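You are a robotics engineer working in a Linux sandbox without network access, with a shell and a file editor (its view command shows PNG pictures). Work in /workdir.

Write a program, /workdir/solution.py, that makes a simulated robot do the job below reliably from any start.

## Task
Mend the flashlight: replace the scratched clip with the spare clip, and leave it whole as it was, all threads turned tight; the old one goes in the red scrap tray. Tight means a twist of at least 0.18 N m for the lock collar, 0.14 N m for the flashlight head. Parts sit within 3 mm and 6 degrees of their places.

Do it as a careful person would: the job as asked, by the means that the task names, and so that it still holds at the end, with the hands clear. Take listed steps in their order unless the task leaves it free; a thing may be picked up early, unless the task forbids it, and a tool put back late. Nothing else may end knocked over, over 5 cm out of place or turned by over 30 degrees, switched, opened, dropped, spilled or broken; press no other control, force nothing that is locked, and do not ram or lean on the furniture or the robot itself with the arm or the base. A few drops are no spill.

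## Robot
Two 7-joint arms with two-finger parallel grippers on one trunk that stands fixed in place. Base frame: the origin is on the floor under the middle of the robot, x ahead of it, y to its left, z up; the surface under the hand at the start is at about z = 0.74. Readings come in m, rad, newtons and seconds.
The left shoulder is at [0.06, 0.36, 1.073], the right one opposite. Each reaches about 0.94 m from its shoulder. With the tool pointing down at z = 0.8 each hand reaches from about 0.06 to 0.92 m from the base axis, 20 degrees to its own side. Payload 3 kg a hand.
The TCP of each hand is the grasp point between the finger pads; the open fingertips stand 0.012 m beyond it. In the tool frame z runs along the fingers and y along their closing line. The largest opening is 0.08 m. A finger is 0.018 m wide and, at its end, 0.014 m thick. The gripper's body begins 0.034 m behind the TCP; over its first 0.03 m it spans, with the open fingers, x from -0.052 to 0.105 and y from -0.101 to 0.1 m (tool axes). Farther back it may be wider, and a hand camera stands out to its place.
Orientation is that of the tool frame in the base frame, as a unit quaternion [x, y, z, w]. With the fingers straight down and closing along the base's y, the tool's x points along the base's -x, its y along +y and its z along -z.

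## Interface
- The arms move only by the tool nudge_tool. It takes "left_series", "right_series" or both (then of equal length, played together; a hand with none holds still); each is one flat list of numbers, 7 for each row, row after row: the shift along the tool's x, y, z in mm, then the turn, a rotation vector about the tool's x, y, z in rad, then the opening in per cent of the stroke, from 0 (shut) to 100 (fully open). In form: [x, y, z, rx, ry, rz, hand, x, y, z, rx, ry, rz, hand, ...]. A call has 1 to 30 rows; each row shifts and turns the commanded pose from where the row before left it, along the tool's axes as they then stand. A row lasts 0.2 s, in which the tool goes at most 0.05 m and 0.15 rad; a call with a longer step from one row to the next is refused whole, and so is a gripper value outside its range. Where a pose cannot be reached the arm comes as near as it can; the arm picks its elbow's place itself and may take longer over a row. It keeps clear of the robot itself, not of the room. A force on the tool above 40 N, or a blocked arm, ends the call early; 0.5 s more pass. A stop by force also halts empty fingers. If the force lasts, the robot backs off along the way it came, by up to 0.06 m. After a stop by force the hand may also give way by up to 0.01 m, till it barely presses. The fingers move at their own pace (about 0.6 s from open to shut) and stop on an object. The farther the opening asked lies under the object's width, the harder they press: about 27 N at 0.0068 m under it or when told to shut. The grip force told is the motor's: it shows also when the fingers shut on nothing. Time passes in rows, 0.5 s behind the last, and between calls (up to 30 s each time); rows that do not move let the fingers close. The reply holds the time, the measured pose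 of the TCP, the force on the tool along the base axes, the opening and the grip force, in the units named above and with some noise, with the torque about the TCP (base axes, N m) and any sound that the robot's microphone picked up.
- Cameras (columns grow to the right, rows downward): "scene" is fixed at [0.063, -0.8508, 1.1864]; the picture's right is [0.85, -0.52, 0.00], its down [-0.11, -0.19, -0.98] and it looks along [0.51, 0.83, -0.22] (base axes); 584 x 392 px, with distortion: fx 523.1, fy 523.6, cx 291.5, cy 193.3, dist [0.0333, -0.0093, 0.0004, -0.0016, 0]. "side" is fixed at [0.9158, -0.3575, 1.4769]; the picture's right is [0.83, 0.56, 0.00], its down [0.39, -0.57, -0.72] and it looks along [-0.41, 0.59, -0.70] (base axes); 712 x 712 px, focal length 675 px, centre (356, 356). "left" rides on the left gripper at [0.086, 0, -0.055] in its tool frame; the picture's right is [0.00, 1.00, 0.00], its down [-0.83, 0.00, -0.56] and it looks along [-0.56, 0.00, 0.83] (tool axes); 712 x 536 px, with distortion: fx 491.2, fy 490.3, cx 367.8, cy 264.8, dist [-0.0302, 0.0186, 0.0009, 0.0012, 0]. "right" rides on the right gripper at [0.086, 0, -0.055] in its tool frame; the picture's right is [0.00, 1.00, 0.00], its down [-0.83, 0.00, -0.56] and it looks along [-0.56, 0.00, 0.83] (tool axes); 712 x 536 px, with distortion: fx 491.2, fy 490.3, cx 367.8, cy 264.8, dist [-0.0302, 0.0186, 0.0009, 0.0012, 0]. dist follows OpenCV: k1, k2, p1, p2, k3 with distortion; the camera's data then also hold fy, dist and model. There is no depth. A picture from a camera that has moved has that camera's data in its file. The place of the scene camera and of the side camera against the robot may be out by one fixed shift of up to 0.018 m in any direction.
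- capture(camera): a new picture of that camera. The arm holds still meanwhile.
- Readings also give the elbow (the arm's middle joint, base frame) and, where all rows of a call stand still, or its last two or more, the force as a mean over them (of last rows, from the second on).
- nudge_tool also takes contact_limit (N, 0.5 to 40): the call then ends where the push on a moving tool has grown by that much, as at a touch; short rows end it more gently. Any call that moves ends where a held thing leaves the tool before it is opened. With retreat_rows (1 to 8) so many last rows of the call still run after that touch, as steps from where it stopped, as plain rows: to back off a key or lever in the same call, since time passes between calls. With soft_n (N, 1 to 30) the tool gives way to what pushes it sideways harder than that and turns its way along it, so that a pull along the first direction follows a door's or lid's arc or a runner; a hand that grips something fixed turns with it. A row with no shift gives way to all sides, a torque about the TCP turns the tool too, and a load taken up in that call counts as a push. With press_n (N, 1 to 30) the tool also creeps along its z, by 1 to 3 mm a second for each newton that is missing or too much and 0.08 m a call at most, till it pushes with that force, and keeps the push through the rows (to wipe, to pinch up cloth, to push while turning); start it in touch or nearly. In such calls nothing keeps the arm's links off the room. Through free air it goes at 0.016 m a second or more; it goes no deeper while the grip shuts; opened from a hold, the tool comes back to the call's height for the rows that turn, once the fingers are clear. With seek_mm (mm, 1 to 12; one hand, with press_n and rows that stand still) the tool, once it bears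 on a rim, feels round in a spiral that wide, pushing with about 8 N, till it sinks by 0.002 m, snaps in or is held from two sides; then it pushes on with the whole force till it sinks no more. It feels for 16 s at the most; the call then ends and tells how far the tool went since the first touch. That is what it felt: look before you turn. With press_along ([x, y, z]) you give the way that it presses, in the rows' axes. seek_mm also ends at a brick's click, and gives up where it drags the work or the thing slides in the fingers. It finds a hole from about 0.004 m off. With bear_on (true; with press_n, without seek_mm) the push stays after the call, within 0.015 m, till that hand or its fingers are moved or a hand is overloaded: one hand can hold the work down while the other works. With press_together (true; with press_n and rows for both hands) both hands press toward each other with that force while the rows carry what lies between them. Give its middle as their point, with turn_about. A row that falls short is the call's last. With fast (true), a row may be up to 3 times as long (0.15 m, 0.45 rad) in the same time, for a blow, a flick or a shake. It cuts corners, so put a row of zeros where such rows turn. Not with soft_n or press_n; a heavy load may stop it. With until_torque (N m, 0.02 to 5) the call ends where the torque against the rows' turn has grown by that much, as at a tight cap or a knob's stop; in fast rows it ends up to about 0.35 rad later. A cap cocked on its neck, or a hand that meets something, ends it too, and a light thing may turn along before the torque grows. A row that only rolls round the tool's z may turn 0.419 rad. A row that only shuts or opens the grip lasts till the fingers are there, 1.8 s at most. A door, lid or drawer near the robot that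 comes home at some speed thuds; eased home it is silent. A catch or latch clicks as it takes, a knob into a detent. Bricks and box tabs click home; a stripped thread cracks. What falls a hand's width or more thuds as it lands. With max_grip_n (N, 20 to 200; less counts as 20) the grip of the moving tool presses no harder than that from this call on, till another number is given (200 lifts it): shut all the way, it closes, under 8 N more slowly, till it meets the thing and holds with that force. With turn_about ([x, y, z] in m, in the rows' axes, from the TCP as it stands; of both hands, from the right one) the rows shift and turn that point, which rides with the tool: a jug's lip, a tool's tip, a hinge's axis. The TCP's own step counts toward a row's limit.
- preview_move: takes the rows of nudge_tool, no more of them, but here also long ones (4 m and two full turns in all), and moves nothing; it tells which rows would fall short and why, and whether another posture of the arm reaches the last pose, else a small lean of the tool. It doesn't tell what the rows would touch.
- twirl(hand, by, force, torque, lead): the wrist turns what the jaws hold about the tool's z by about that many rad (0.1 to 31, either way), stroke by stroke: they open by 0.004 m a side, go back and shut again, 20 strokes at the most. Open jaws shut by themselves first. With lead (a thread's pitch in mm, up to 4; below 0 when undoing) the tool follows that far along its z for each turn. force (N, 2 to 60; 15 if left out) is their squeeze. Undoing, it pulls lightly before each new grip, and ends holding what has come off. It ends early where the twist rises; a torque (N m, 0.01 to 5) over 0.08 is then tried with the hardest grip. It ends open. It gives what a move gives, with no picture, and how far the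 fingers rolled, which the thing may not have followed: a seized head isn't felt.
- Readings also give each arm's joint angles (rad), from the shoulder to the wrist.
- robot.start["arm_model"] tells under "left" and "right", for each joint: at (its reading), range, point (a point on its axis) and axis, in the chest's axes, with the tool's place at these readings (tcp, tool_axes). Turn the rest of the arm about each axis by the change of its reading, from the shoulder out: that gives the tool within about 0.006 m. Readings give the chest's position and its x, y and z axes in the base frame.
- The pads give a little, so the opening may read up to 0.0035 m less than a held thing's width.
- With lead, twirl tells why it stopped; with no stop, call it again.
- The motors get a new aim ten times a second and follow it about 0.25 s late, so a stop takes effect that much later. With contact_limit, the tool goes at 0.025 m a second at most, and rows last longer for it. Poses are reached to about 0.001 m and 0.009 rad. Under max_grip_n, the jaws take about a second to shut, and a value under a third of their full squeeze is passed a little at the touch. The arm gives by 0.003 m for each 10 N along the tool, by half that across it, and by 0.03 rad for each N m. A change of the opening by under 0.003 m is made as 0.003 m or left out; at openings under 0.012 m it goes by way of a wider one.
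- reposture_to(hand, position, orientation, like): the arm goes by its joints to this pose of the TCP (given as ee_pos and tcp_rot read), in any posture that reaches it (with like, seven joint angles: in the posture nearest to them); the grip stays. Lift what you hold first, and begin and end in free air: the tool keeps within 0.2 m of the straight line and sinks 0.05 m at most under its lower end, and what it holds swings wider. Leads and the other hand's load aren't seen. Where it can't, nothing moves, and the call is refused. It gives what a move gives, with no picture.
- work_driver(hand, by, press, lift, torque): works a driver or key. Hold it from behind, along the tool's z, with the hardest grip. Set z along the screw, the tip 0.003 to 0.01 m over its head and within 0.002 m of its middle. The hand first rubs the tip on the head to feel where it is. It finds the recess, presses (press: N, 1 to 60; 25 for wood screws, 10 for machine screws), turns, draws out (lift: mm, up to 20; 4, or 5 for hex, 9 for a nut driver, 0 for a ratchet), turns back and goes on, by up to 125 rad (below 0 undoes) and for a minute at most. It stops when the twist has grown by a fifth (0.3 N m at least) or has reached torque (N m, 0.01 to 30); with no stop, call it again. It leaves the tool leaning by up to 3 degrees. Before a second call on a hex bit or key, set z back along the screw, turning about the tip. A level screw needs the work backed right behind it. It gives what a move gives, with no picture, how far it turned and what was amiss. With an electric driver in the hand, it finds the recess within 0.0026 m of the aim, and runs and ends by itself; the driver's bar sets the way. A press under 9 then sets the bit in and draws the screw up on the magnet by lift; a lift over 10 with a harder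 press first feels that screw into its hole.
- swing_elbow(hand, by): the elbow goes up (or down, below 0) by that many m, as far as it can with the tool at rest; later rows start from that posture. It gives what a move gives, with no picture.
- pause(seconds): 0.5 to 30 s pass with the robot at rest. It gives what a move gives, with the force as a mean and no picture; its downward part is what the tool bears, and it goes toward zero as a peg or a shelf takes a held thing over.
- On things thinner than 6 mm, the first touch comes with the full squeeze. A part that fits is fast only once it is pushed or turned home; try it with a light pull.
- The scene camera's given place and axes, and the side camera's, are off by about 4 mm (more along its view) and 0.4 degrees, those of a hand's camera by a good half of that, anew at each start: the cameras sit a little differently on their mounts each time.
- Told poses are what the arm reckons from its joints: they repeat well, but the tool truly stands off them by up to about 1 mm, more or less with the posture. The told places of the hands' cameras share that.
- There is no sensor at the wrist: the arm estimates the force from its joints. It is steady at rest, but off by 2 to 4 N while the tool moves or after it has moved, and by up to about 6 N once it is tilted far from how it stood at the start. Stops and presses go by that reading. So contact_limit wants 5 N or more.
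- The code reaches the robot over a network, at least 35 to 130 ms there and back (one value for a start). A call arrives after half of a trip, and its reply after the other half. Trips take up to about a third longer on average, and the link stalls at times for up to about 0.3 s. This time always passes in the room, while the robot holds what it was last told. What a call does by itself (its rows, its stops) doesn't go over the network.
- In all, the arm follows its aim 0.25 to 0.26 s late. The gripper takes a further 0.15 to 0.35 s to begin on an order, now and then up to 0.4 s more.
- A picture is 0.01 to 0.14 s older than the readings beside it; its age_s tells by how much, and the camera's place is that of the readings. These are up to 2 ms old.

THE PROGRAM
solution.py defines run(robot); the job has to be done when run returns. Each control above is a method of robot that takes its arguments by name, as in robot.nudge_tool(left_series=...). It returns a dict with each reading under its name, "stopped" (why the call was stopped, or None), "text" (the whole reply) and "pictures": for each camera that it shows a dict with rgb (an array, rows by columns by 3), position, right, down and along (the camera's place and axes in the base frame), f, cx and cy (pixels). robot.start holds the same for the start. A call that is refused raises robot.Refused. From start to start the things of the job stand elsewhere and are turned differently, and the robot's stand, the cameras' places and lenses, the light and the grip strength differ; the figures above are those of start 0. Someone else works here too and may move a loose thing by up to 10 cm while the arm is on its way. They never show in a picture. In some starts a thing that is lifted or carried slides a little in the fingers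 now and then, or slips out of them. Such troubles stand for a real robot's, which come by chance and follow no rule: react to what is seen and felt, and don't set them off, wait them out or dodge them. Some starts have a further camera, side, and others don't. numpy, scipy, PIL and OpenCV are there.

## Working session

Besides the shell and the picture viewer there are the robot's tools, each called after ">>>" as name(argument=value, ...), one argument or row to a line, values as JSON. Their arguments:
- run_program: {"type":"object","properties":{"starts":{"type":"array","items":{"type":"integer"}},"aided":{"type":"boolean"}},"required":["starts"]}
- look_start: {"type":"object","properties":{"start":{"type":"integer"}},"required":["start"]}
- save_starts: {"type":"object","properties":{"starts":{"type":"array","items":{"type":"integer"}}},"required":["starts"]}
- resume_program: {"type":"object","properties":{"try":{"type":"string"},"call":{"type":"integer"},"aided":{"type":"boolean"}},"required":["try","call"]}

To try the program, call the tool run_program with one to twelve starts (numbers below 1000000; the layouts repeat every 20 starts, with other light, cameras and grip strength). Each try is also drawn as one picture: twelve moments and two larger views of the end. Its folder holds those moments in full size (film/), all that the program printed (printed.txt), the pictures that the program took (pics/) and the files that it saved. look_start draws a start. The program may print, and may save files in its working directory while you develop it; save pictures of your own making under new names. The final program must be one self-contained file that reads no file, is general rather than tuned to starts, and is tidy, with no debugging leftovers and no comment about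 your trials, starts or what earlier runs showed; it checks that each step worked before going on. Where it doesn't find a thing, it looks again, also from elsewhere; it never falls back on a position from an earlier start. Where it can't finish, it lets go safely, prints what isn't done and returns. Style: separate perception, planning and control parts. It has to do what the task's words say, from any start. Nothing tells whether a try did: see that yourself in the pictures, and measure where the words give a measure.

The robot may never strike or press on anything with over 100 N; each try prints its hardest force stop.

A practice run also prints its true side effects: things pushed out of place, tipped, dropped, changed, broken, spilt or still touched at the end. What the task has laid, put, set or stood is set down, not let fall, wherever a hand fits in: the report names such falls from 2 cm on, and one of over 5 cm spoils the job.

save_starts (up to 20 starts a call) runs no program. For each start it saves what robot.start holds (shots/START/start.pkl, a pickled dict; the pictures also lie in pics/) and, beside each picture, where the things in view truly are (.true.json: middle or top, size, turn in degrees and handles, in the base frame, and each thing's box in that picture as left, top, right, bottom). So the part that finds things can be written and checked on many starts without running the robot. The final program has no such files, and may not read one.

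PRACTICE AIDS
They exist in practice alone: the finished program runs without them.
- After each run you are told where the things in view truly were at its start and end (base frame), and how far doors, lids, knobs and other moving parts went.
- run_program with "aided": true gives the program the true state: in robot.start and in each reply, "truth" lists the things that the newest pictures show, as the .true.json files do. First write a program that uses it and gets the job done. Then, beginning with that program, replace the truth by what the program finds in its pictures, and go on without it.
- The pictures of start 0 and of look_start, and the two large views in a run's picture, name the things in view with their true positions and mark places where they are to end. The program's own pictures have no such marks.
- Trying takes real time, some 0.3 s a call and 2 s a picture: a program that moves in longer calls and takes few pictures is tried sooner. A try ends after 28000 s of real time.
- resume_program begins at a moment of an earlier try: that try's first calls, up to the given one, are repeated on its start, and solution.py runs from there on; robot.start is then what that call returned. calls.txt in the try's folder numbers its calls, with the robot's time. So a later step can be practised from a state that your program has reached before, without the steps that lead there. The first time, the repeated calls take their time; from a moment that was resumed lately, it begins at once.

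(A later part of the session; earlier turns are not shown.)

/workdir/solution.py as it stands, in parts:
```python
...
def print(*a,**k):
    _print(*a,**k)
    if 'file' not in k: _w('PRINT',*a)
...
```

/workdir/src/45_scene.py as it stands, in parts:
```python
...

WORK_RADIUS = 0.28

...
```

```bash
cd /workdir; cat src/70_job.py | sed -n 1,330p
```

```text
# ======================================================================================
# Control: the job
# ======================================================================================

MOST_TROUBLES = 8
MOST_ACTIONS = 24
MID_STROKE_ROLL = -0.83
RUN_UP = 2.0
TIGHT_TWIST = 0.3
LEAST_TWIST = 0.22
FREE_TWIST = 0.07
THINNEST = 0.0004
NIP_LIFT = 0.16
NECK_AIMS = ((0, 0), (0.0012, 0), (-0.0012, 0), (0, 0.001), (0, -0.001))
FIRST_STATIONS = ((0, 0.57, 0.04), (0, 0.57, 0.35), (1, 0.57, -0.3), (1, 0.38, -0.1), (0, 0.38, 0.25))
SURVEY_STATIONS = ((-0.09, -0.03, 0), (-0.07, -0.2, 0), (-0.07, 0.12, 0), (-0.2, -0.03, 0),
                   (0, -0.16, 60), (0, 0.1, -60))


class Job:
    """Carries the parts about, checking each step and trying it again where it failed."""

    def __init__(self, robot):
        self.scene = Scene()
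        self.arms = [Arm(robot, "left"), Arm(robot, "right")]
        self.arm = self.held = self.grasp = None
        self.nipping = False  # the held part is only pinched somewhere, and may have turned in the fingers
        self.sidestep = 0.0  # turns close looks, so that what failed is seen from elsewhere

    # ---- Moving and looking ----

    def travel(self, target):
        if self.scene.fixture is None:
            waypoints = [raised(self.arm.tool, max(1.05 - self.arm.tool[2, 3], 0)), target]
        else:
            points = hand_points(self.arm.gap, self.held, self.grasp)
            waypoints = route(self.arm, target, points, surroundings(self.scene))
        self.arm.go(*waypoints, speed=0.12 if self.held else 0.2)

    def stand_aside(self):
        self.travel(tool_pose((0.4, 0.42 * self.arm.handedness, 1.12)))

    def use(self, arm):
        if arm is not self.arm:
            self.stand_aside()
            self.arm = arm
        if self.scene.fixture is not None and not arm.calibrated:
            self.calibrate()

    def look(self):
        view = self.arm.look()
        if self.held:
            self.held.where = view.tool @ inverse(self.grasp)
        return view

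    def look_down_on(self, point, yaw, height=0.055, lean=0.0):
        roll = np.clip(wrist_roll(self.arm, tool_pose(point, yaw)), WRIST_RANGE[0] + 0.1, WRIST_RANGE[1] - 0.1)
        tool = tool_pose(point + height * UP, yaw_for_roll(self.arm, point, roll), lean)
        self.travel(viewpoint(self.arm, tool, point, surroundings(self.scene)))
        return self.look()

    def look_round(self, rise=0.0):
        """Pictures of the flashlight from four sides."""
        summit = self.scene.summit()
        return [self.look_down_on(summit, yaw_for_roll(self.arm, summit, roll), height + rise)
                for roll, height in ((1.2, 0.07), (0, 0.035), (-1.2, 0.07), (-2.4, 0.035))]

    def overviews(self):
        """Pictures of the bench from high up, from one place after another."""
        for x, y, yaw in SURVEY_STATIONS:
            point = np.r_[self.scene.axis + (x, y), BENCH]
            yield self.look_down_on(point, np.radians(yaw), 0.375, -0.25)

    def find_flashlight(self):
        self.arm = self.arms[1]
        for index, x, y in FIRST_STATIONS:
            self.use(self.arms[index])
            self.travel(tool_pose((x, y, 1.12), 0, -0.25))
            view = self.look()
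            fixture = find_fixture(view)
            if fixture is not None:
                self.scene.fixture = fixture
                self.scene.set_axis(fixture[:, 3])
                self.scene.update(view)
                self.arms.sort(key=lambda arm: distance(arm.shoulder, fixture[:3, 3]))
                self.use(self.arms[0])
                return
        raise Trouble("the flashlight was not found")

    def calibrate(self):
        """Look at the flashlight from all round, to learn how the camera sits on the hand."""
        arm, scene = self.arm, self.scene
        for rise in (0.0, 0.02, 0.04):
            views = self.look_round(rise)
            crown, crown_pose = scene.crown()
            change, fixture, crown_pose, support = calibrate(views, scene.fixture, crown, crown_pose)
            if support > 0.65:
                arm.mount = arm.mount @ change
                for view in views:
                    view.camera = view.camera @ change
                scene.fixture = fixture
                scene.set_axis(crown_pose[:, 3])
                arm.calibrated = any(other.calibrated for other in self.arms)
                if not arm.calibrated and scene.measure_whole(views):
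                    scene.note_homes()
                    arm.calibrated = True
                if arm.calibrated:
                    return
        raise Trouble("the flashlight could not be measured")

    def survey(self, *wanted):
        """Look over the bench from high up, from further places until all that is wanted is seen."""
        missing = set(wanted)
        for view in self.overviews():
            missing -= set(self.scene.update(view))
            if not missing:
                return
        for part in missing - {TRAY}:
            self.lose(part)
        raise Trouble("the tray is not seen")

    def lose(self, part):
        part.place = "lost"
        raise Trouble(f"the {part.name} is not seen where it should be")

    def inspect(self, part, yaw):
        """Measure a part from close by, where it is believed to be."""
        scene = self.scene
        if part.place == "flashlight":
            if not scene.measure_seated(self.look_down_on(scene.summit(), yaw), part):
                self.lose(part)
            return
        summit = apply(part.where, part.body.points)[:, 2].max()
        for turn in (0, 0, 0.9, 0, -1.8, 0):
            view = self.look_down_on(np.array([*part.where[:2, 3], summit]), yaw + turn + self.sidestep)
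            if not scene.find_part(view, part):
                self.lose(part)
            if part.place != "peg" or scene.measure_leg(view):
                return
            yaw = part_yaw(part.where)
        raise Trouble("the leg of the spare clip is not seen")

    def look_closely(self, part, point):
        """Whether a lost part lies near a point; seen from two sides, where the barrel is not in the way."""
        reachable = [arm for arm in (self.arm, *self.arms) if distance(arm.shoulder[:2], point[:2]) < 0.86]
        if not reachable:
            return False
        self.use(reachable[0])
        roll = wrist_roll(self.arm, tool_pose(point, heading(self.scene.axis - point[:2])))
        yaws = [yaw_for_roll(self.arm, point, np.clip(roll, -2.2, 0.6) + self.sidestep + turn)
                for turn in (-0.75, 0.75)]
        return self.scene.find_fallen([self.look_down_on(point, yaw, 0.075) for yaw in yaws], part, point)

    def search(self, part):
        """Find a lost part: on the barrel, on the peg, or wherever something looks like it."""
        scene = self.scene
        neck = np.r_[scene.axis, NECK_TOP]
        if scene.find_on_barrel(self.look_down_on(neck, part.home_yaw, 0.08), part):
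            return
        tried = []
        for view in self.overviews():
            scene.update(view)
            if part is scene.spare and scene.find_on_peg(view):
                part.place = "peg"
                return
            for point in [*scene.suspects(view, part)[:3], neck]:
                if all(distance(point, other) > 0.015 for other in tried):
                    tried.append(point)
                    if self.look_closely(part, point):
                        return
        raise Trouble(f"the {part.name} is nowhere to be seen")

    # ---- Taking ----

    def holds(self, part):
        fits = self.arm.gap > THINNEST if self.nipping else abs(self.arm.gap - part.width) < 0.004
        return fits and "left the tool" not in (self.arm.reading["stopped"] or "")

    def close_on(self, part, grasp, **options):
        """Come down round a part and shut the fingers on it; returns the grasp as it turned out."""
        arm, target = self.arm, part.where @ grasp
        arm.opening = part.width + 2 * FINGER_ROOM
        self.travel(raised(target, HOVER))
        if arm.lower(arm.tool[2, 3] - target[2, 3] - 0.003):
            raise Trouble(f"the fingers met something on their way to the {part.name}")
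        for rise in (0, 0.0007, 0.0014, 0.0021):
            if rise:  # the fingertips caught on the wider ring underneath
                arm.set_fingers(part.width + 2 * FINGER_ROOM)
                arm.go(raised(target, rise + 0.003))
            arm.go(raised(target, rise))
            arm.set_fingers(0, **options)
            if arm.gap < part.width + 0.0015:
                break
        if not self.holds(part):
            raise Trouble(f"the fingers did not close on the {part.name}")
        in_hand = inverse(arm.tool) @ part.where
        return inverse(shifted(in_hand, (0, -in_hand[1, 3], 0)))

    def take(self, part, goal):
        scene = self.scene
        self.survey(*([part] if part.place in ("peg", "bench") else []), *([TRAY] if goal == "tray" else []))
        if part is scene.top and part.place == "flashlight":
            return self.unscrew()
        for _ in range(3):
            arms = sorted(self.arms, key=lambda arm: arm is not self.arm)
            pick = plan_pick(arms, scene, part, goal)
            if pick is None and part.place in ("bench", "astray"):
                pick = plan_nip(arms, scene, part)
            if pick is None:
                raise Trouble(f"no hand can get at the {part.name}")
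            arm, grasp, nip_opening = pick
            self.use(arm)
            if part.place == "astray":
                break
            expected = part.where
            self.inspect(part, part_yaw(expected) if part.place == "peg" else tool_yaw(expected @ grasp))
            if distance(part.where[:3, 3], expected[:3, 3]) < 0.01 and turn_between(part.where, expected) < 0.15:
                break
        else:
            raise Trouble(f"the {part.name} keeps changing its place")
        if nip_opening:
            return self.nip(part, grasp, nip_opening)
        grasp = self.close_on(part, grasp, max_grip_n=200)
        if part.place == "flashlight" and not self.comes_off(part):
            part.tips += 0.0005
            raise Trouble(f"the barrel rises with the {part.name}")
        clear = {"flashlight": NECK_TOP, "peg": PEG_SEAT + 0.007}.get(part.place, part.where[2, 3]) + 0.012
        self.held, self.grasp, part.place = part, grasp, "hand"
        scene.spare_was_taken |= part is scene.spare
        arm.lift(clear - (arm.tool @ inverse(grasp))[2, 3])

    def nip(self, part, grasp, opening):
        """Pinch a part that lies too awkwardly for a proper grasp, and lift it clear of everything."""
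        arm, target = self.arm, part.where @ grasp
        arm.opening = opening
        self.travel(raised(target, HOVER))
        blocked = arm.lower(arm.tool[2, 3] - target[2, 3])
        if not blocked:
            arm.set_fingers(0, max_grip_n=200)
        if blocked or arm.gap < THINNEST:
            arm.missed.append(target)
            arm.set_fingers(opening)
            arm.retreat()
            raise Trouble(f"the fingers did not get hold of the {part.name}")
        self.held, self.grasp, self.nipping, part.place = part, grasp, True, "hand"
        arm.lift(NIP_LIFT)

    def comes_off(self, part):
        """Lift a part a little; if the loose barrel rises with it, set both down again."""
        before = self.look()
        self.arm.lift(0.008, speed=0.02)
        free = self.scene.barrel_stayed(before, self.look(), part)
        if not free:
            self.arm.lift(-0.008, speed=0.02)
        return free

    # ---- Putting ----

    def check_load(self):
        """Make sure that the part is still held, and see how it now sits in the fingers."""
        part = self.held
        if not self.holds(part):
            raise Trouble(f"the {part.name} slipped out")
        view = self.look()
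        grasp, support = fit_grasp(view, part.details, self.grasp)
        if support > GOOD_FIT:
            self.grasp = grasp
            part.where = view.tool @ inverse(grasp)
        return view

    def set_down(self, where, short):
        """Lower the held part toward its place; tells whether it got there, or no more than short above."""
        arm, part, target = self.arm, self.held, where @ self.grasp
        touched = arm.lower(arm.tool[2, 3] - target[2, 3] + 0.006, creep=0.012)
        if not self.holds(part):
            raise Trouble(f"the {part.name} slipped out")
        if not touched and tilt(where) < 0.1:
            raise Trouble(f"nothing bears the {part.name}")
        return arm.tool[2, 3] - target[2, 3] < short

    def let_go(self, place):
        arm, part = self.arm, self.held
        part.where, part.place = arm.tool @ inverse(self.grasp), place
        self.held, self.nipping = None, False
        arm.set_fingers(arm.gap + 2 * FINGER_ROOM)
        arm.lift(HOVER, speed=0.08)

    def choose_place(self, goal, options):
        where, _ = best_place(self.arm, self.scene, self.held, self.grasp, goal, options)
        if where is None:
            self.arm.missed += [place @ self.grasp for place, _ in options if goal == "flashlight"]
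            raise Trouble(f"the hand finds no way to put the {self.held.name} on the {goal}")
        return where

    def hover_over(self, where, height):
        """Carry the held part over a place; returns a picture from there, or None if the part shifted."""
        grasp = self.grasp
        self.travel(raised(where @ grasp, height))
        view = self.check_load()
        return view if turn_between(grasp, self.grasp) < 0.08 else None

    def lay_in_the_open(self, part):
        """Lay a nipped part down where there is room; it has to be looked for afterwards."""
        arm = self.arm
        target = self.choose_place("bench", bench_places(self.scene, part, self.grasp)) @ self.grasp
        self.travel(raised(target, NIP_LIFT))
        arm.go(raised(target, HOVER))
        arm.lower(arm.tool[2, 3] - target[2, 3], creep=0.012)
        self.let_go("lost")

    def put_on_bench(self, part):
        """A part that cannot be set down level will topple, and has to be looked for afterwards."""
        if self.nipping:
            return self.lay_in_the_open(part)
        taken = []
        for _ in range(5):
            where = self.choose_place("bench", bench_places(self.scene, part, self.grasp, taken))
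            view = self.hover_over(where, 0.06)
            if view is None:
                continue
            if is_bare(view, where[:2, 3], 0.028, self.scene.covers(), least_seen=0):
                self.travel(raised(where @ self.grasp, 0.04))
                if not self.set_down(where, short=0.006):
                    raise Trouble(f"the {part.name} met something above the bench")
                return self.let_go("bench" if tilt(where) < 0.1 else "lost")
            taken.append(where[:2, 3])
        raise Trouble("there is no free place on the bench")

    def put_in_tray(self, part):
        scene = self.scene
```

```bash
cd /workdir; cat src/70_job.py | sed -n 330,620p
```

```text
        scene = self.scene
        for _ in range(5):
            expected = scene.tray
            where = self.choose_place("tray", tray_places(scene, part, self.grasp))
            view = self.hover_over(where, 0.09)
            if view is None:
                continue
            if not scene.find_tray(view):
                self.survey(TRAY)
            elif distance(scene.tray[:2, 3], expected[:2, 3]) < 0.004:
                self.travel(raised(where @ self.grasp, 0.05))
                if not self.set_down(where, short=0.012):
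                    raise Trouble(f"the {part.name} met something above the tray's floor")
                self.let_go("tray")
                return self.check_tray()
        raise Trouble("the tray keeps changing its place")

    def tray_is_filled(self):
        scene = self.scene
        views = (view for view in self.overviews() if TRAY in scene.update(view))
        return any(lies_in_tray(view, scene.tray, scene.covers()) for view in islice(views, 3))

    def check_tray(self):
        if not self.tray_is_filled():
            self.lose(self.scene.old)

    def put_on_flashlight(self, part):
        arm, scene = self.arm, self.scene
        where = self.choose_place("flashlight", flashlight_places(scene, part, self.grasp))
        hover = raised(where @ self.grasp, NECK_TOP - part.seat + 0.065)
        aside = -0.025 * np.sign(hover[:3, 1] @ (hover[:3, 3] - arm.shoulder)) * hover[:3, 1]
        self.travel(shifted(hover, aside))
        view = self.check_load()
        if lean_of(hover) < SLIGHT_LEAN and not scene.measure_axis(view):
            raise Trouble("the neck of the barrel is not seen")
        where[:2, 3] = scene.axis
        self.thread_on(part, self.choose_place("flashlight", [(where, 0.0)]))
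        yaw = tool_yaw(arm.tool)
        self.let_go("flashlight")
        self.inspect(part, yaw)

    def thread_on(self, part, seat):
        """Lower the held part over the neck; where it catches on the rim, aim a little to the side."""
        arm, over = self.arm, raised(seat, NECK_TOP - part.seat)
        arm.go(raised(over @ self.grasp, 0.065), raised(over @ self.grasp, 0.03), speed=0.08)
        if arm.lower(0.021):
            raise Trouble(f"the {part.name} met something above the neck")
        for offset in NECK_AIMS:
            self.check_load()
            aim = shifted(over @ self.grasp, rotation_about(tool_yaw(arm.tool) * UP) @ (*offset, 0))
            arm.line_up(aim)
            if self.set_down(raised(seat, THREAD_LENGTH if part is self.scene.top else 0), short=0.0025):
                return
            arm.lift(aim[2, 3] + 0.009 - arm.tool[2, 3])
        raise Trouble(f"the {part.name} does not go over the neck")

    # ---- The thread ----

    def grip_top(self, turn_in, **options):
        """Take the top with the wrist wound so that it can turn in by an angle, and from there half a turn out."""
        top = self.scene.top
        roll = MID_STROKE_ROLL + self.arm.handedness * (turn_in - np.pi / 2)
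        yaw = yaw_for_roll(self.arm, self.scene.axis, roll)
        self.inspect(top, yaw)
        self.close_on(top, tool_pose((top.tips + FINGERTIP) * UP, yaw - part_yaw(top.where)), **options)

    def regrip(self, angle, **options):
        """Let go of the top, roll the wrist by angle and take it again."""
        arm, top = self.arm, self.scene.top
        arm.set_fingers(top.width + 2 * FINGER_ROOM)
        if arm.roll(angle):
            raise Trouble("the wrist was stopped")
        arm.set_fingers(0, **options)
        if not self.holds(top):
            raise Trouble("the fingers did not close on the top")

    def turn_top(self, angle, **options):
        """Turn the top along its thread, inward for a positive angle; tells whether that was stopped."""
        return bool(angle and self.arm.roll(angle, THREAD_PITCH * angle / (2 * np.pi), **options))

    def unscrew(self):
        """Turn the top off its thread, stroke by stroke.

        Where the thread may only just have caught, a stroke begins with a run-up inward: turned
        straight back, the collar would stick and the head come off by itself.
        """
        self.use(self.arms[0])
        arm, scene, top = self.arm, self.scene, self.scene.top
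        is_home = top.where[2, 3] < top.seat + THREAD_LENGTH / 2
        plain_strokes = round(2 * THREAD_LENGTH / THREAD_PITCH) + 1 if is_home else 0
        run_ups = [0.0] * plain_strokes + [RUN_UP] * 8
        self.grip_top(run_ups[0], max_grip_n=200)
        for run_up, next_run_up in zip(run_ups, run_ups[1:]):
            if self.turn_top(run_up, until_torque=0.4) or self.turn_top(-np.pi):
                raise Trouble("the top does not turn")
            if next_run_up:
                top.where = upright(scene.axis, top.seat + THREAD_LENGTH, tool_yaw(arm.tool))
                grasp = tool_pose((arm.tool[2, 3] - top.where[2, 3]) * UP)
                if self.comes_off(top):
                    self.held, self.grasp, top.place = top, grasp, "hand"
                    return arm.lift(0.012)
            self.regrip(np.pi - next_run_up)
        raise Trouble("the top does not come off")

    def steady_twist(self):
        before = self.arm.twist
        self.arm.play([STILL])
        return (before + self.arm.twist) / 2

    def try_twist(self):
        """Creep on with the full grip, then let go: the twist that the top bore.

        The reading's zero wanders as the arm moves, so only its drop on letting go is trusted.
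        """
        arm = self.arm
        slack = arm.twist
        arm.set_fingers(0, max_grip_n=200)
        for _ in range(8):
            arm.roll(0.012)
            if arm.twist - slack > TIGHT_TWIST + 0.08:
                break
        loaded = self.steady_twist()
        arm.set_fingers(self.scene.top.width + 2 * FINGER_ROOM)
        return loaded - self.steady_twist()

    def tighten(self):
        """Tells whether the top is at the end of its thread and has borne the full twist there.

        The pads slip over the head's corners, so it may take some tries until they lie on its flats.
        """
        self.arm.set_fingers(self.scene.top.width + 2 * FINGER_ROOM)
        twists = [self.try_twist() for _ in range(3)]
        while FREE_TWIST < np.mean(twists[-3:]) < TIGHT_TWIST and len(twists) < 16:
            twists.append(self.try_twist())
        return np.mean(twists[-3:]) >= TIGHT_TWIST or len(twists) == 16 and np.mean(twists[-6:]) > LEAST_TWIST

    def screw_on(self):
        """Tells whether the top got tight."""
        self.use(self.arms[0])
        arm, top = self.arm, self.scene.top
        self.grip_top(np.pi, max_grip_n=22)
        for _ in range(18):
            start = tool_yaw(arm.tool)
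            if self.turn_top(np.pi, until_torque=0.25) and self.tighten():
                arm.lift(HOVER)
                top.where = top.seated(self.scene.axis)
                return True
            self.regrip(-((start - tool_yaw(arm.tool) + 0.5) % (2 * np.pi) - 0.5), max_grip_n=22)
        arm.set_fingers(top.width + 2 * FINGER_ROOM)
        arm.lift(HOVER)
        return False

    # ---- Whole steps ----

    def arrived(self, part, goal):
        if part.place != goal or goal != "flashlight" or part is self.scene.top:
            return part.place == goal
        return abs(part.where[2, 3] - part.seat) < 0.002 and abs(part.askew - THREAD_DRAG) < np.radians(2.5)

    def back_off(self):
        """After a step that failed: note a part that is gone, and rise clear."""
        arm = self.arm
        if self.held and not self.holds(self.held):
            self.held.where = arm.tool @ inverse(self.grasp)
            self.held.place, self.held, self.nipping = "lost", None, False
        if not self.held:
            arm.set_fingers(min(max(arm.gap, 0.042) + 2 * FINGER_ROOM, 0.06))
        if arm.tool[2, 3] < 1.0:
            arm.retreat()

    def put(self, part, goal):
        """Put the held part at its goal or, if this grasp does not allow that, on the bench."""
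        scene = self.scene
        where, _ = best_place(self.arm, scene, part, self.grasp, goal, PLACES[goal](scene, part, self.grasp))
        if where is None or goal == "bench" or self.nipping:
            self.put_on_bench(part)
        elif goal == "tray":
            self.put_in_tray(part)
        else:
            self.put_on_flashlight(part)

    def move(self, part, goal):
        """Do whatever brings a part nearer to its goal, until it is there."""
        troubles, troubled = 0, False
        for _ in range(MOST_ACTIONS):
            if self.arrived(part, goal):
                return
            self.sidestep = (0.0, 0.4, -0.4)[troubles % 3]
            try:
                if part.place == "lost":
                    self.search(part)
                elif part.place != "hand":
                    self.take(part, goal)
                else:
                    if troubled:
                        self.survey()
                    self.put(part, goal)
                troubled = False
            except Trouble as trouble:
                troubles, troubled = troubles + 1, True
                if troubles == MOST_TROUBLES:
                    raise
                print(f"Trying again: {trouble}.")
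                self.back_off()
                if part.place == "astray":
                    part.place = "lost"
        raise Trouble(f"the {part.name} could not be put on the {goal}")

    def scrap_old_clip(self):
        """Set the clip down in the tray. If it fell in and cannot be taken up again, it stays as it lies."""
        scene, old = self.scene, self.scene.old
        try:
            self.move(old, "tray")
        except Trouble:
            self.back_off()
            if self.held or not self.tray_is_filled():
                raise
            old.place, old.where = "tray", scene.tray @ resting(old.body, old.lyings[0], TRAY_FLOOR - BENCH)

    def is_closed(self):
        """Measure the flashlight from all round; tells whether the top is all the way down."""
        scene = self.scene
        if not any(scene.measure_whole(self.look_round(rise)) for rise in (0.0, 0.02, 0.04)):
            raise Trouble("the flashlight does not look as it should")
        return scene.top.where[2, 3] < scene.top.seat + THREAD_LENGTH / 2

    def close_up(self):
        """Screw the top tight; if its thread does not take, set it on anew."""
        for _ in range(4):
            try:
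                if self.screw_on() and self.is_closed():
                    return
                self.move(self.scene.top, "bench")
            except Trouble as trouble:
                print(f"Trying again: {trouble}.")
                self.back_off()
            self.move(self.scene.top, "flashlight")
        raise Trouble("the flashlight does not close")

    def check_headings(self):
        for part in (self.scene.spare, self.scene.lanyard):
            if abs(part.askew) > np.radians(6):
                raise Trouble(f"the {part.name} looks turned by {np.degrees(part.askew):.0f} degrees")

    def give_up(self):
        """Set down whatever is held, and take the hand away."""
        self.back_off()
        try:
            if self.held:
                self.survey()
                self.put_on_bench(self.held)
            self.stand_aside()
        except Trouble:
            if self.held:
                self.arm.lower(self.arm.tool[2, 3] - BENCH)
                self.held = None
            self.back_off()

    def steps(self):
        scene = self.scene
        return [
            ("find the flashlight", self.find_flashlight),
            ("take off the top", lambda: self.move(scene.top, "bench")),
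            ("take off the lanyard ring", lambda: self.move(scene.lanyard, "bench")),
            ("take off the grip ring", lambda: self.move(scene.grip, "bench")),
            ("lay the scratched clip in the tray", self.scrap_old_clip),
            ("fit the spare clip", lambda: self.move(scene.spare, "flashlight")),
            ("put back the grip ring", lambda: self.move(scene.grip, "flashlight")),
            ("put back the lanyard ring", lambda: self.move(scene.lanyard, "flashlight")),
            ("put back the top", lambda: self.move(scene.top, "flashlight")),
            ("screw the top tight", self.close_up),
            ("see that the scratched clip is still in the tray", self.check_tray),
            ("see that clip and lanyard eye point as they did", self.check_headings),
        ]


def run(robot):
    job = Job(robot)
    steps = job.steps()
    for index, (_, step) in enumerate(steps):
        try:
            step()
        except (Trouble, robot.Refused) as trouble:
            job.give_up()
            print(f"Stopped: {trouble}. Not done: {'; '.join(name for name, _ in steps[index:])}.")
            return
    print("The flashlight is mended.")
```

```bash
cd /workdir; sed -i 's/^WORK_RADIUS = 0.28/WORK_RADIUS = 0.24/' src/45_scene.py; tools/build.sh; python3 - <<'P'
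import ast,re,collections
src=open('/workdir/solution.py').read()
tree=ast.parse(src)
names=collections.Counter(re.findall(r'[A-Za-z_][A-Za-z_0-9]*',src))
for n in ast.walk(tree):
    if isinstance(n,(ast.FunctionDef,ast.ClassDef)) and names[n.name]<2: print('unused def',n.name)
for n in tree.body:
    if isinstance(n,ast.Assign):
        for t in n.targets:
            for x in ast.walk(t):
                if isinstance(x,ast.Name) and names[x.id]<2: print('unused const',x.id)
    if isinstance(n,(ast.Import,ast.ImportFrom)):
        for a in n.names:
            nm=(a.asname or a.name).split('.')[0]
            if names[nm]<2: print('unused import',nm)
# unused locals / args
for f in ast.walk(tree):
    if isinstance(f,ast.FunctionDef):
        loads={x.id for x in ast.walk(f) if isinstance(x,ast.Name) and isinstance(x.ctx,ast.Load)}
        stores={x.id for x in ast.walk(f) if isinstance(x,ast.Name) and isinstance(x.ctx,ast.Store)}
        args={a.arg for a in f.args.args}
        u=[s for s in (stores|args)-loads if s not in('_','self')]
        if u: print(f.name,u)
# attributes only stored
st=collections.Counter();ld=collections.Counter()
for x in ast.walk(tree):
    if isinstance(x,ast.Attribute):
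        (st if isinstance(x.ctx,ast.Store) else ld)[x.attr]+=1
print([a for a in st if not ld[a]])
print(max(len(l) for l in src.split('\n')))
P
grep -n -i -E "open\(|pickle|truth|start [0-9]|debug|TODO" solution.py; sed -n 1,135p solution.py
```

```text
2048 solution.py
[]
117
1734:    def lay_in_the_open(self, part):
1746:            return self.lay_in_the_open(part)
"""Mend the flashlight: swap its scratched pocket clip for the spare one.

The barrel stands in a bolted fixture. On its neck sit, from below: the clip, the orange grip
ring, the green lanyard ring and the lock collar, which carries the lamp module and the head.
Turning the head unscrews head, lamp and collar as one piece, called the top here. The robot
parks the top and both rings on the bench, lays the old clip in the tray, fits the spare clip,
and builds the flashlight up again.

Lengths are in metres, angles in radians, poses are 4 x 4 matrices in the base frame.
"""

from dataclasses import dataclass
from functools import cached_property
from itertools import islice, product

import cv2
import numpy as np
from scipy import ndimage
from scipy.spatial.transform import Rotation


class Trouble(Exception):
    """A step did not work."""


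# ======================================================================================
# Geometry
# ======================================================================================

MM = 0.001
UP = np.array([0.0, 0.0, 1.0])
TOOL_DOWN = np.diag([-1.0, 1.0, -1.0])


def pose(position=(0, 0, 0), rotation=None):
    matrix = np.eye(4)
    matrix[:3, 3] = position
    if rotation is not None:
        matrix[:3, :3] = rotation
    return matrix


def rotation_about(vector):
    return Rotation.from_rotvec(vector).as_matrix()


def rotation_vector(matrix):
    return Rotation.from_matrix(matrix[:3, :3]).as_rotvec()


def inverse(matrix):
    return pose(-matrix[:3, :3].T @ matrix[:3, 3], matrix[:3, :3].T)


def apply(matrix, points):
    return np.asarray(points) @ matrix[:3, :3].T + matrix[:3, 3]


def shifted(matrix, shift):
    return pose(matrix[:3, 3] + shift, matrix[:3, :3])


def raised(matrix, height):
    return shifted(matrix, height * UP)


def moved(matrix, change):
    """A pose shifted by three numbers and turned about its own origin by three more."""
    return pose(matrix[:3, 3] + change[:3], rotation_about(change[3:]) @ matrix[:3, :3])


def upright(xy, z, yaw=0.0):
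    """Pose of a part whose axis is vertical."""
    return pose((xy[0], xy[1], z), rotation_about(yaw * UP))


def tool_pose(position, yaw=0.0, lean=0.0):
    """Tool pointing down; a positive lean points the fingers away from the hand's camera."""
    return pose(position, rotation_about(yaw * UP) @ rotation_about((0, -lean, 0)) @ TOOL_DOWN)


def swung(matrix, pivot, turn):
    """A pose turned by a rotation vector about a point."""
    return pose(pivot, rotation_about(turn)) @ shifted(matrix, -np.asarray(pivot))


def spaced(start, end, step):
    """Values after start up to end, at most step apart."""
    return np.linspace(start, end, int(abs(end - start) / step) + 2)[1:]


def wrap(angle, period=2 * np.pi):
    return (angle + period / 2) % period - period / 2


def heading(vector):
    return float(np.arctan2(vector[1], vector[0]))


def direction(angle):
    return np.array([np.cos(angle), np.sin(angle)])


def part_yaw(matrix):
    return heading(matrix[:3, 0])


def tool_yaw(matrix):
    return heading(matrix[:3, 1]) - np.pi / 2


def tilt(matrix):
    """Angle between a part's axis and the vertical."""
    return float(np.arccos(np.clip(matrix[2, 2], -1, 1)))


def lean_of(tool):
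    """Angle between the fingers and straight down."""
    return np.pi - tilt(tool)


def distance(a, b):
    return float(np.linalg.norm(np.asarray(a) - np.asarray(b)))


def turn_between(a, b):
    return float(np.linalg.norm(rotation_vector(a[:3, :3].T @ b[:3, :3])))


# ======================================================================================
# Shapes of the things (profiles and corners in millimetres)
# ======================================================================================


def quads(grid):
```

```bash
cd /workdir; rm -rf src_v8; cp -r src src_v8; cp solution.py /tmp/solution_v8.py; md5sum solution.py; tail -5 solution.py
```

```text
c293c40443f77fbe336b1567b717f6f6  solution.py
        except (Trouble, robot.Refused) as trouble:
            job.give_up()
            print(f"Stopped: {trouble}. Not done: {'; '.join(name for name, _ in steps[index:])}.")
            return
    print("The flashlight is mended.")
```

>>> run_program(
  starts=[159,160,161,162,163,164,165,166,167,168,169,170],
)

```text
start 159: the program ran to its end; ended at 483 s after 285 calls; force stops 0; side effects: none; picture: runs/045_start159/film.png
truly, at the start (base frame, m): flashlight barrel middle [0.755, 0.02, 0.809], turned -90.0 degrees; spare clip middle [0.736, -0.117, 0.79], turned -123.0 degrees; grip ring middle [0.755, 0.02, 0.853], turned -90.0 degrees; lanyard ring middle [0.755, 0.015, 0.86], turned -90.0 degrees; lamp module middle [0.755, 0.02, 0.879], turned -90.0 degrees; lock collar middle [0.755, 0.02, 0.871], turned -90.0 degrees; flashlight head middle [0.755, 0.02, 0.887], turned -90.0 degrees; scratched clip middle [0.753, 0.02, 0.819], turned -90.0 degrees; red scrap tray top [0.656, 0.045, 0.744], turned -1.0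 degrees; clip peg middle [0.737, -0.118, 0.781], turned -123.0 degrees; scrap tray middle [0.656, 0.045, 0.752], turned -1.0 degrees
truly, at the end (base frame, m): flashlight barrel middle [0.755, 0.02, 0.809], turned -91.0 degrees; spare clip middle [0.753, 0.021, 0.819], turned -90.0 degrees; grip ring middle [0.754, 0.02, 0.853], turned -92.0 degrees; lanyard ring middle [0.755, 0.016, 0.86], turned -91.0 degrees; lamp module middle [0.755, 0.02, 0.879], turned 37.0 degrees; lock collar middle [0.755, 0.02, 0.871], turned 37.0 degrees; flashlight head middle [0.755, 0.02, 0.887], turned 37.0 degrees; scratched clip middle [0.671, 0.062, 0.746], turned 119.0 degrees; red scrap tray top [0.658, 0.046, 0.744], turned -1.0 degrees; scrap tray middle [0.658, 0.046, 0.752], turned -1.0 degrees; clip peg middle [0.737, -0.118, 0.781], turned -123.0 degrees
The flashlight is mended.

start 160: the program ran to its end; ended at 544 s after 372 calls; force stops 0; side effects: none; picture: runs/045_start160/film.png
truly, at the start (base frame, m): flashlight barrel middle [0.705, 0.17, 0.809], turned -90.0 degrees; spare clip middle [0.731, 0.042, 0.79], turned -112.0 degrees; grip ring middle [0.705, 0.17, 0.853], turned -90.0 degrees; lanyard ring middle [0.705, 0.165, 0.86], turned -90.0 degrees; lamp module middle [0.705, 0.17, 0.879], turned -90.0 degrees; lock collar middle [0.705, 0.17, 0.871], turned -90.0 degrees; flashlight head middle [0.705, 0.17, 0.887], turned -90.0 degrees; scratched clip middle [0.703, 0.17, 0.819], turned -90.0 degrees; red scrap tray top [0.61, 0.02, 0.744], turned -90.0 degrees; scrap tray middle [0.61, 0.02, 0.752], turned -90.0 degrees; clip peg middle [0.733, 0.041, 0.781], turned -112.0 degrees; leaflet middle [0.911, 0.063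, 0.873], turned -91.0 degrees
truly, at the end (base frame, m): flashlight barrel middle [0.705, 0.17, 0.809], turned -91.0 degrees; spare clip middle [0.703, 0.17, 0.819], turned -90.0 degrees; grip ring middle [0.705, 0.17, 0.853], turned -92.0 degrees; lanyard ring middle [0.705, 0.165, 0.86], turned -88.0 degrees; lamp module middle [0.705, 0.17, 0.879], turned 23.0 degrees; lock collar middle [0.705, 0.17, 0.871], turned 23.0 degrees; flashlight head middle [0.705, 0.17, 0.887], turned 23.0 degrees; scratched clip middle [0.618, 0.02, 0.746], turned 90.0 degrees; red scrap tray top [0.61, 0.02, 0.744], turned -90.0 degrees; clip peg middle [0.733, 0.041, 0.781], turned -112.0 degrees; scrap tray middle [0.61, 0.02, 0.752], turned -90.0 degrees; leaflet middle [0.911, 0.063, 0.873], turned -91.0 degrees
The flashlight is mended.

start 161: the program ran to its end; ended at 508 s after 292 calls; force stops 0; side effects: none; picture: runs/045_start161/film.png
truly, at the start (base frame, m): flashlight barrel middle [0.755, 0.07, 0.809], turned -90.0 degrees; spare clip middle [0.774, -0.141, 0.79], turned -107.0 degrees; grip ring middle [0.755, 0.07, 0.853], turned -90.0 degrees; lanyard ring middle [0.755, 0.065, 0.86], turned -90.0 degrees; lamp module middle [0.755, 0.07, 0.879], turned -90.0 degrees; lock collar middle [0.755, 0.07, 0.871], turned -90.0 degrees; flashlight head middle [0.755, 0.07, 0.887], turned -90.0 degrees; scratched clip middle [0.753, 0.07, 0.819], turned -90.0 degrees; red scrap tray top [0.682, -0.031, 0.744], turned 169.0 degrees; clip peg middle [0.776, -0.141, 0.781], turned -107.0 degrees; scrap tray middle [0.682, -0.031, 0.752], turned 169.0 degrees; plinth middle [0.88, -0.325, 0.754], turned -97.0 degrees; short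 ruler middle [0.857, -0.485, 0.826], turned -90.0 degrees; plinth middle [0.865, -0.395, 0.754], turned -86.0 degrees
truly, at the end (base frame, m): flashlight barrel middle [0.755, 0.07, 0.809], turned -90.0 degrees; spare clip middle [0.754, 0.07, 0.819], turned -89.0 degrees; grip ring middle [0.754, 0.069, 0.853], turned -91.0 degrees; lanyard ring middle [0.755, 0.064, 0.86], turned -90.0 degrees; lamp module middle [0.756, 0.07, 0.879], turned 29.0 degrees; lock collar middle [0.755, 0.07, 0.871], turned 32.0 degrees; flashlight head middle [0.755, 0.07, 0.887], turned 32.0 degrees; scratched clip middle [0.672, -0.02, 0.748], turned -180.0 degrees; red scrap tray top [0.682, -0.03, 0.744], turned 169.0 degrees; scrap tray middle [0.682, -0.03, 0.752], turned 169.0 degrees; clip peg middle [0.776, -0.141, 0.781], turned -107.0 degrees; leaflet middle [0.984, -0.014, 0.873], turned -97.0 degrees
The flashlight is mended.

start 162: the program ran to its end; ended at 466 s after 262 calls; force stops 0; side effects: none; picture: runs/045_start162/film.png
truly, at the start (base frame, m): flashlight barrel middle [0.755, 0.17, 0.809], turned -90.0 degrees; spare clip middle [0.803, 0.076, 0.79], turned -104.0 degrees; grip ring middle [0.755, 0.17, 0.853], turned -90.0 degrees; lanyard ring middle [0.755, 0.165, 0.86], turned -90.0 degrees; lamp module middle [0.755, 0.17, 0.879], turned -90.0 degrees; lock collar middle [0.755, 0.17, 0.871], turned -90.0 degrees; flashlight head middle [0.755, 0.17, 0.887], turned -90.0 degrees; scratched clip middle [0.753, 0.17, 0.819], turned -90.0 degrees; red scrap tray top [0.66, 0.02, 0.744], turned -90.0 degrees; scrap tray middle [0.66, 0.02, 0.752], turned -90.0 degrees
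truly, at the end (base frame, m): flashlight barrel middle [0.755, 0.17, 0.809], turned -91.0 degrees; spare clip middle [0.754, 0.17, 0.819], turned -90.0 degrees; grip ring middle [0.755, 0.17, 0.853], turned -91.0 degrees; lanyard ring middle [0.756, 0.164, 0.86], turned -90.0 degrees; lamp module middle [0.755, 0.17, 0.879], turned 29.0 degrees; lock collar middle [0.755, 0.17, 0.871], turned 28.0 degrees; flashlight head middle [0.755, 0.17, 0.887], turned 28.0 degrees; scratched clip middle [0.668, 0.019, 0.746], turned 90.0 degrees; red scrap tray top [0.661, 0.02, 0.744], turned -90.0 degrees; clip peg middle [0.805, 0.075, 0.781], turned -104.0 degrees; scrap tray middle [0.661, 0.02, 0.752], turned -90.0 degrees
The flashlight is mended.

start 163: the program ran to its end; ended at 509 s after 303 calls; force stops 0; side effects: none; picture: runs/045_start163/film.png
truly, at the start (base frame, m): flashlight barrel middle [0.755, 0.07, 0.809], turned -90.0 degrees; spare clip middle [0.773, -0.165, 0.79], turned -66.0 degrees; grip ring middle [0.755, 0.07, 0.853], turned -90.0 degrees; lanyard ring middle [0.755, 0.065, 0.86], turned -90.0 degrees; lamp module middle [0.755, 0.07, 0.879], turned -90.0 degrees; lock collar middle [0.755, 0.07, 0.871], turned -90.0 degrees; flashlight head middle [0.755, 0.07, 0.887], turned -90.0 degrees; scratched clip middle [0.753, 0.07, 0.819], turned -90.0 degrees; red scrap tray top [0.66, -0.08, 0.744], turned -90.0 degrees; scrap tray middle [0.66, -0.08, 0.752], turned -90.0 degrees; clip peg middle [0.775, -0.165, 0.781], turned -66.0 degrees
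truly, at the end (base frame, m): flashlight barrel middle [0.755, 0.07, 0.809], turned -91.0 degrees; spare clip middle [0.753, 0.069, 0.819], turned -91.0 degrees; grip ring middle [0.755, 0.069, 0.853], turned -91.0 degrees; lanyard ring middle [0.755, 0.064, 0.86], turned -90.0 degrees; lamp module middle [0.755, 0.07, 0.879], turned 33.0 degrees; lock collar middle [0.755, 0.07, 0.871], turned 33.0 degrees; flashlight head middle [0.755, 0.07, 0.887], turned 33.0 degrees; scratched clip middle [0.668, -0.08, 0.746], turned 90.0 degrees; red scrap tray top [0.661, -0.08, 0.744], turned -90.0 degrees; scrap tray middle [0.661, -0.08, 0.752], turned -90.0 degrees; clip peg middle [0.775, -0.165, 0.781], turned -66.0 degrees; leaflet middle [0.98, -0.057, 0.873], turned -94.0 degrees
The flashlight is mended.

start 164: the program ran to its end; ended at 515 s after 305 calls; force stops 0; side effects: none; picture: runs/045_start164/film.png
truly, at the start (base frame, m): flashlight barrel middle [0.755, -0.03, 0.809], turned -90.0 degrees; spare clip middle [0.819, -0.199, 0.79], turned -83.0 degrees; grip ring middle [0.755, -0.03, 0.853], turned -90.0 degrees; lanyard ring middle [0.755, -0.035, 0.86], turned -90.0 degrees; lamp module middle [0.755, -0.03, 0.879], turned -90.0 degrees; lock collar middle [0.755, -0.03, 0.871], turned -90.0 degrees; flashlight head middle [0.755, -0.03, 0.887], turned -90.0 degrees; scratched clip middle [0.753, -0.03, 0.819], turned -90.0 degrees; red scrap tray top [0.655, -0.017, 0.744], turned -20.0 degrees; clip peg middle [0.82, -0.199, 0.781], turned -83.0 degrees
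truly, at the end (base frame, m): flashlight barrel middle [0.755, -0.03, 0.809], turned -91.0 degrees; spare clip middle [0.754, -0.03, 0.819], turned -93.0 degrees; grip ring middle [0.755, -0.031, 0.853], turned -91.0 degrees; lanyard ring middle [0.754, -0.036, 0.86], turned -91.0 degrees; lamp module middle [0.755, -0.03, 0.879], turned -87.0 degrees; lock collar middle [0.755, -0.03, 0.871], turned -86.0 degrees; flashlight head middle [0.755, -0.03, 0.887], turned -86.0 degrees; scratched clip middle [0.677, -0.012, 0.746], turned 90.0 degrees; red scrap tray top [0.656, -0.017, 0.744], turned -20.0 degrees; scrap tray middle [0.656, -0.017, 0.752], turned -20.0 degrees; clip peg middle [0.82, -0.199, 0.781], turned -83.0 degrees; leaflet middle [1.008, -0.039, 0.873], turned -85.0 degrees
The flashlight is mended.

start 165: the program ran to its end; ended at 480 s after 281 calls; force stops 0; side effects: none; picture: runs/045_start165/film.png
truly, at the start (base frame, m): flashlight barrel middle [0.755, 0.02, 0.809], turned -90.0 degrees; spare clip middle [0.805, -0.084, 0.79], turned -65.0 degrees; grip ring middle [0.755, 0.02, 0.853], turned -90.0 degrees; lanyard ring middle [0.755, 0.015, 0.86], turned -90.0 degrees; lamp module middle [0.755, 0.02, 0.879], turned -90.0 degrees; lock collar middle [0.755, 0.02, 0.871], turned -90.0 degrees; flashlight head middle [0.755, 0.02, 0.887], turned -90.0 degrees; scratched clip middle [0.753, 0.02, 0.819], turned -90.0 degrees; red scrap tray top [0.677, -0.073, 0.744], turned 78.0 degrees
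truly, at the end (base frame, m): flashlight barrel middle [0.755, 0.02, 0.809], turned -91.0 degrees; spare clip middle [0.754, 0.02, 0.819], turned -91.0 degrees; grip ring middle [0.755, 0.02, 0.853], turned -91.0 degrees; lanyard ring middle [0.754, 0.015, 0.86], turned -92.0 degrees; lamp module middle [0.755, 0.02, 0.879], turned 38.0 degrees; lock collar middle [0.755, 0.02, 0.871], turned 38.0 degrees; flashlight head middle [0.755, 0.02, 0.887], turned 38.0 degrees; scratched clip middle [0.68, -0.077, 0.748], turned 75.0 degrees; red scrap tray top [0.678, -0.074, 0.744], turned 78.0 degrees; scrap tray middle [0.678, -0.074, 0.752], turned 78.0 degrees; clip peg middle [0.807, -0.083, 0.781], turned -65.0 degrees
The flashlight is mended.

start 166: the program ran to its end; ended at 473 s after 301 calls; force stops 0; side effects: none; picture: runs/045_start166/film.png
truly, at the start (base frame, m): flashlight barrel middle [0.605, 0.02, 0.809], turned -90.0 degrees; spare clip middle [0.548, -0.113, 0.79], turned -67.0 degrees; grip ring middle [0.605, 0.02, 0.853], turned -90.0 degrees; lanyard ring middle [0.605, 0.015, 0.86], turned -90.0 degrees; lamp module middle [0.605, 0.02, 0.879], turned -90.0 degrees; lock collar middle [0.605, 0.02, 0.871], turned -90.0 degrees; flashlight head middle [0.605, 0.02, 0.887], turned -90.0 degrees; scratched clip middle [0.603, 0.02, 0.819], turned -90.0 degrees; red scrap tray top [0.691, -0.005, 0.744], turned 100.0 degrees; clip peg middle [0.55, -0.112, 0.781], turned -67.0 degrees; scrap tray middle [0.691, -0.005, 0.752], turned 100.0 degrees; plinth middle [0.73, -0.375, 0.754], turned -97.0 degrees; plinth middle [0.715, -0.445, 0.754], turned -86.0 degrees
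truly, at the end (base frame, m): flashlight barrel middle [0.605, 0.02, 0.809], turned -91.0 degrees; spare clip middle [0.604, 0.021, 0.819], turned -90.0 degrees; grip ring middle [0.605, 0.02, 0.853], turned -85.0 degrees; lanyard ring middle [0.605, 0.015, 0.86], turned -89.0 degrees; lamp module middle [0.605, 0.02, 0.879], turned 42.0 degrees; lock collar middle [0.605, 0.02, 0.871], turned 45.0 degrees; flashlight head middle [0.605, 0.02, 0.887], turned 45.0 degrees; scratched clip middle [0.683, -0.011, 0.746], turned -60.0 degrees; red scrap tray top [0.69, -0.006, 0.744], turned 99.0 degrees; clip peg middle [0.55, -0.112, 0.781], turned -67.0 degrees; scrap tray middle [0.69, -0.006, 0.752], turned 99.0 degrees; short ruler middle [0.707, -0.535, 0.826], turned -90.0 degrees; leaflet middle [0.862, -0.027, 0.873], turned -89.0 degrees
The flashlight is mended.

start 167: the program ran to its end; ended at 454 s after 270 calls; force stops 0; side effects: none; picture: runs/045_start167/film.png
truly, at the start (base frame, m): flashlight barrel middle [0.755, 0.12, 0.809], turned -90.0 degrees; spare clip middle [0.798, -0.049, 0.79], turned -82.0 degrees; grip ring middle [0.755, 0.12, 0.853], turned -90.0 degrees; lanyard ring middle [0.755, 0.115, 0.86], turned -90.0 degrees; lamp module middle [0.755, 0.12, 0.879], turned -90.0 degrees; lock collar middle [0.755, 0.12, 0.871], turned -90.0 degrees; flashlight head middle [0.755, 0.12, 0.887], turned -90.0 degrees; scratched clip middle [0.753, 0.12, 0.819], turned -90.0 degrees; red scrap tray top [0.66, -0.03, 0.744], turned -90.0 degrees; scrap tray middle [0.66, -0.03, 0.752], turned -90.0 degrees; clip peg middle [0.8, -0.049, 0.781], turned -82.0 degrees
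truly, at the end (base frame, m): flashlight barrel middle [0.755, 0.12, 0.809], turned -90.0 degrees; spare clip middle [0.753, 0.12, 0.819], turned -88.0 degrees; grip ring middle [0.755, 0.12, 0.853], turned -91.0 degrees; lanyard ring middle [0.755, 0.114, 0.86], turned -88.0 degrees; lamp module middle [0.755, 0.12, 0.879], turned 27.0 degrees; lock collar middle [0.755, 0.12, 0.871], turned 25.0 degrees; flashlight head middle [0.755, 0.12, 0.887], turned 25.0 degrees; scratched clip middle [0.665, -0.033, 0.748], turned 90.0 degrees; red scrap tray top [0.66, -0.03, 0.744], turned -90.0 degrees; scrap tray middle [0.66, -0.03, 0.752], turned -90.0 degrees; clip peg middle [0.8, -0.049, 0.781], turned -82.0 degrees
The flashlight is mended.

start 168: the program ran to its end; ended at 492 s after 291 calls; force stops 0; side effects: none; picture: runs/045_start168/film.png
truly, at the start (base frame, m): flashlight barrel middle [0.755, 0.02, 0.809], turned -90.0 degrees; spare clip middle [0.796, -0.178, 0.79], turned -120.0 degrees; grip ring middle [0.755, 0.02, 0.853], turned -90.0 degrees; lanyard ring middle [0.755, 0.015, 0.86], turned -90.0 degrees; lamp module middle [0.755, 0.02, 0.879], turned -90.0 degrees; lock collar middle [0.755, 0.02, 0.871], turned -90.0 degrees; flashlight head middle [0.755, 0.02, 0.887], turned -90.0 degrees; scratched clip middle [0.753, 0.02, 0.819], turned -90.0 degrees; red scrap tray top [0.66, -0.13, 0.744], turned -90.0 degrees; scrap tray middle [0.66, -0.13, 0.752], turned -90.0 degrees
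truly, at the end (base frame, m): flashlight barrel middle [0.755, 0.02, 0.809], turned -91.0 degrees; spare clip middle [0.754, 0.019, 0.819], turned -90.0 degrees; grip ring middle [0.755, 0.02, 0.853], turned -91.0 degrees; lanyard ring middle [0.755, 0.015, 0.86], turned -90.0 degrees; lamp module middle [0.755, 0.02, 0.879], turned 32.0 degrees; lock collar middle [0.755, 0.02, 0.871], turned 32.0 degrees; flashlight head middle [0.755, 0.02, 0.887], turned 32.0 degrees; scratched clip middle [0.667, -0.13, 0.746], turned 87.0 degrees; red scrap tray top [0.661, -0.131, 0.744], turned -90.0 degrees; scrap tray middle [0.661, -0.131, 0.752], turned -90.0 degrees; clip peg middle [0.798, -0.179, 0.781], turned -120.0 degrees
The flashlight is mended.

start 169: the program ran to its end; ended at 660 s after 452 calls; force stops 0; side effects: none; picture: runs/045_start169/film.png
truly, at the start (base frame, m): flashlight barrel middle [0.755, 0.17, 0.809], turned -90.0 degrees; spare clip middle [0.836, 0.057, 0.79], turned -127.0 degrees; grip ring middle [0.755, 0.17, 0.853], turned -90.0 degrees; lanyard ring middle [0.755, 0.165, 0.86], turned -90.0 degrees; lamp module middle [0.755, 0.17, 0.879], turned -90.0 degrees; lock collar middle [0.755, 0.17, 0.871], turned -90.0 degrees; flashlight head middle [0.755, 0.17, 0.887], turned -90.0 degrees; scratched clip middle [0.753, 0.17, 0.819], turned -90.0 degrees; red scrap tray top [0.66, 0.02, 0.744], turned -90.0 degrees; scrap tray middle [0.66, 0.02, 0.752], turned -90.0 degrees; clip peg middle [0.838, 0.056, 0.781], turned -127.0 degrees; plinth middle [0.88, -0.225, 0.754], turned -97.0 degrees; short ruler middle [0.857, -0.385, 0.826], turned -90.0 degrees; plinth middle [0.865, -0.295, 0.754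], turned -86.0 degrees
truly, at the end (base frame, m): flashlight barrel middle [0.755, 0.17, 0.809], turned -91.0 degrees; spare clip middle [0.754, 0.17, 0.819], turned -90.0 degrees; grip ring middle [0.755, 0.17, 0.853], turned -82.0 degrees; lanyard ring middle [0.755, 0.165, 0.86], turned -90.0 degrees; lamp module middle [0.755, 0.17, 0.879], turned 41.0 degrees; lock collar middle [0.755, 0.17, 0.871], turned 43.0 degrees; flashlight head middle [0.755, 0.17, 0.887], turned 43.0 degrees; scratched clip middle [0.667, 0.02, 0.746], turned 89.0 degrees; red scrap tray top [0.661, 0.02, 0.744], turned -90.0 degrees; scrap tray middle [0.661, 0.02, 0.752], turned -90.0 degrees; clip peg middle [0.838, 0.056, 0.781], turned -127.0 degrees
The flashlight is mended.

start 170: the program ran to its end; ended at 525 s after 335 calls; force stops 0; side effects: none; picture: runs/045_start170/film.png
truly, at the start (base frame, m): flashlight barrel middle [0.755, 0.07, 0.809], turned -90.0 degrees; spare clip middle [0.81, -0.082, 0.79], turned -103.0 degrees; grip ring middle [0.755, 0.07, 0.853], turned -90.0 degrees; lanyard ring middle [0.755, 0.065, 0.86], turned -90.0 degrees; lamp module middle [0.755, 0.07, 0.879], turned -90.0 degrees; lock collar middle [0.755, 0.07, 0.871], turned -90.0 degrees; flashlight head middle [0.755, 0.07, 0.887], turned -90.0 degrees; scratched clip middle [0.753, 0.07, 0.819], turned -90.0 degrees; red scrap tray top [0.66, -0.08, 0.744], turned -90.0 degrees; scrap tray middle [0.66, -0.08, 0.752], turned -90.0 degrees
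truly, at the end (base frame, m): flashlight barrel middle [0.755, 0.07, 0.809], turned -91.0 degrees; spare clip middle [0.753, 0.07, 0.819], turned -89.0 degrees; grip ring middle [0.755, 0.07, 0.853], turned -90.0 degrees; lanyard ring middle [0.755, 0.065, 0.86], turned -90.0 degrees; lamp module middle [0.755, 0.07, 0.879], turned 29.0 degrees; lock collar middle [0.755, 0.07, 0.871], turned 29.0 degrees; flashlight head middle [0.755, 0.07, 0.887], turned 29.0 degrees; scratched clip middle [0.668, -0.081, 0.746], turned 90.0 degrees; red scrap tray top [0.662, -0.08, 0.744], turned -90.0 degrees; scrap tray middle [0.662, -0.08, 0.752], turned -90.0 degrees; clip peg middle [0.812, -0.082, 0.781], turned -103.0 degrees; leaflet middle [0.988, -0.004, 0.873], turned -84.0 degrees
The flashlight is mended.
```

```bash
cd /workdir; md5sum solution.py; for s in 159 160 161 162 163 164 165 166 167 168 169 170; do echo "== $s"; cat runs/045_start$s/printed.txt; done; ls runs/045_start169; awk '{print $3}' runs/045_start169/calls.txt | sort | uniq -c | head; tail -5 runs/045_start169/calls.txt | cut -c1-250
```

```text
c293c40443f77fbe336b1567b717f6f6  solution.py
== 159
The flashlight is mended.
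== 160
The flashlight is mended.
== 161
The flashlight is mended.
== 162
The flashlight is mended.
== 163
The flashlight is mended.
== 164
The flashlight is mended.
== 165
The flashlight is mended.
== 166
The flashlight is mended.
== 167
The flashlight is mended.
== 168
The flashlight is mended.
== 169
The flashlight is mended.
== 170
The flashlight is mended.
calls.txt
film
film.png
pics
printed.txt
solution.py
    452 s
448 649.7 s capture
449 653.1 s nudge_tool
450 653.2 s capture
451 659.6 s nudge_tool
452 659.7 s capture
```

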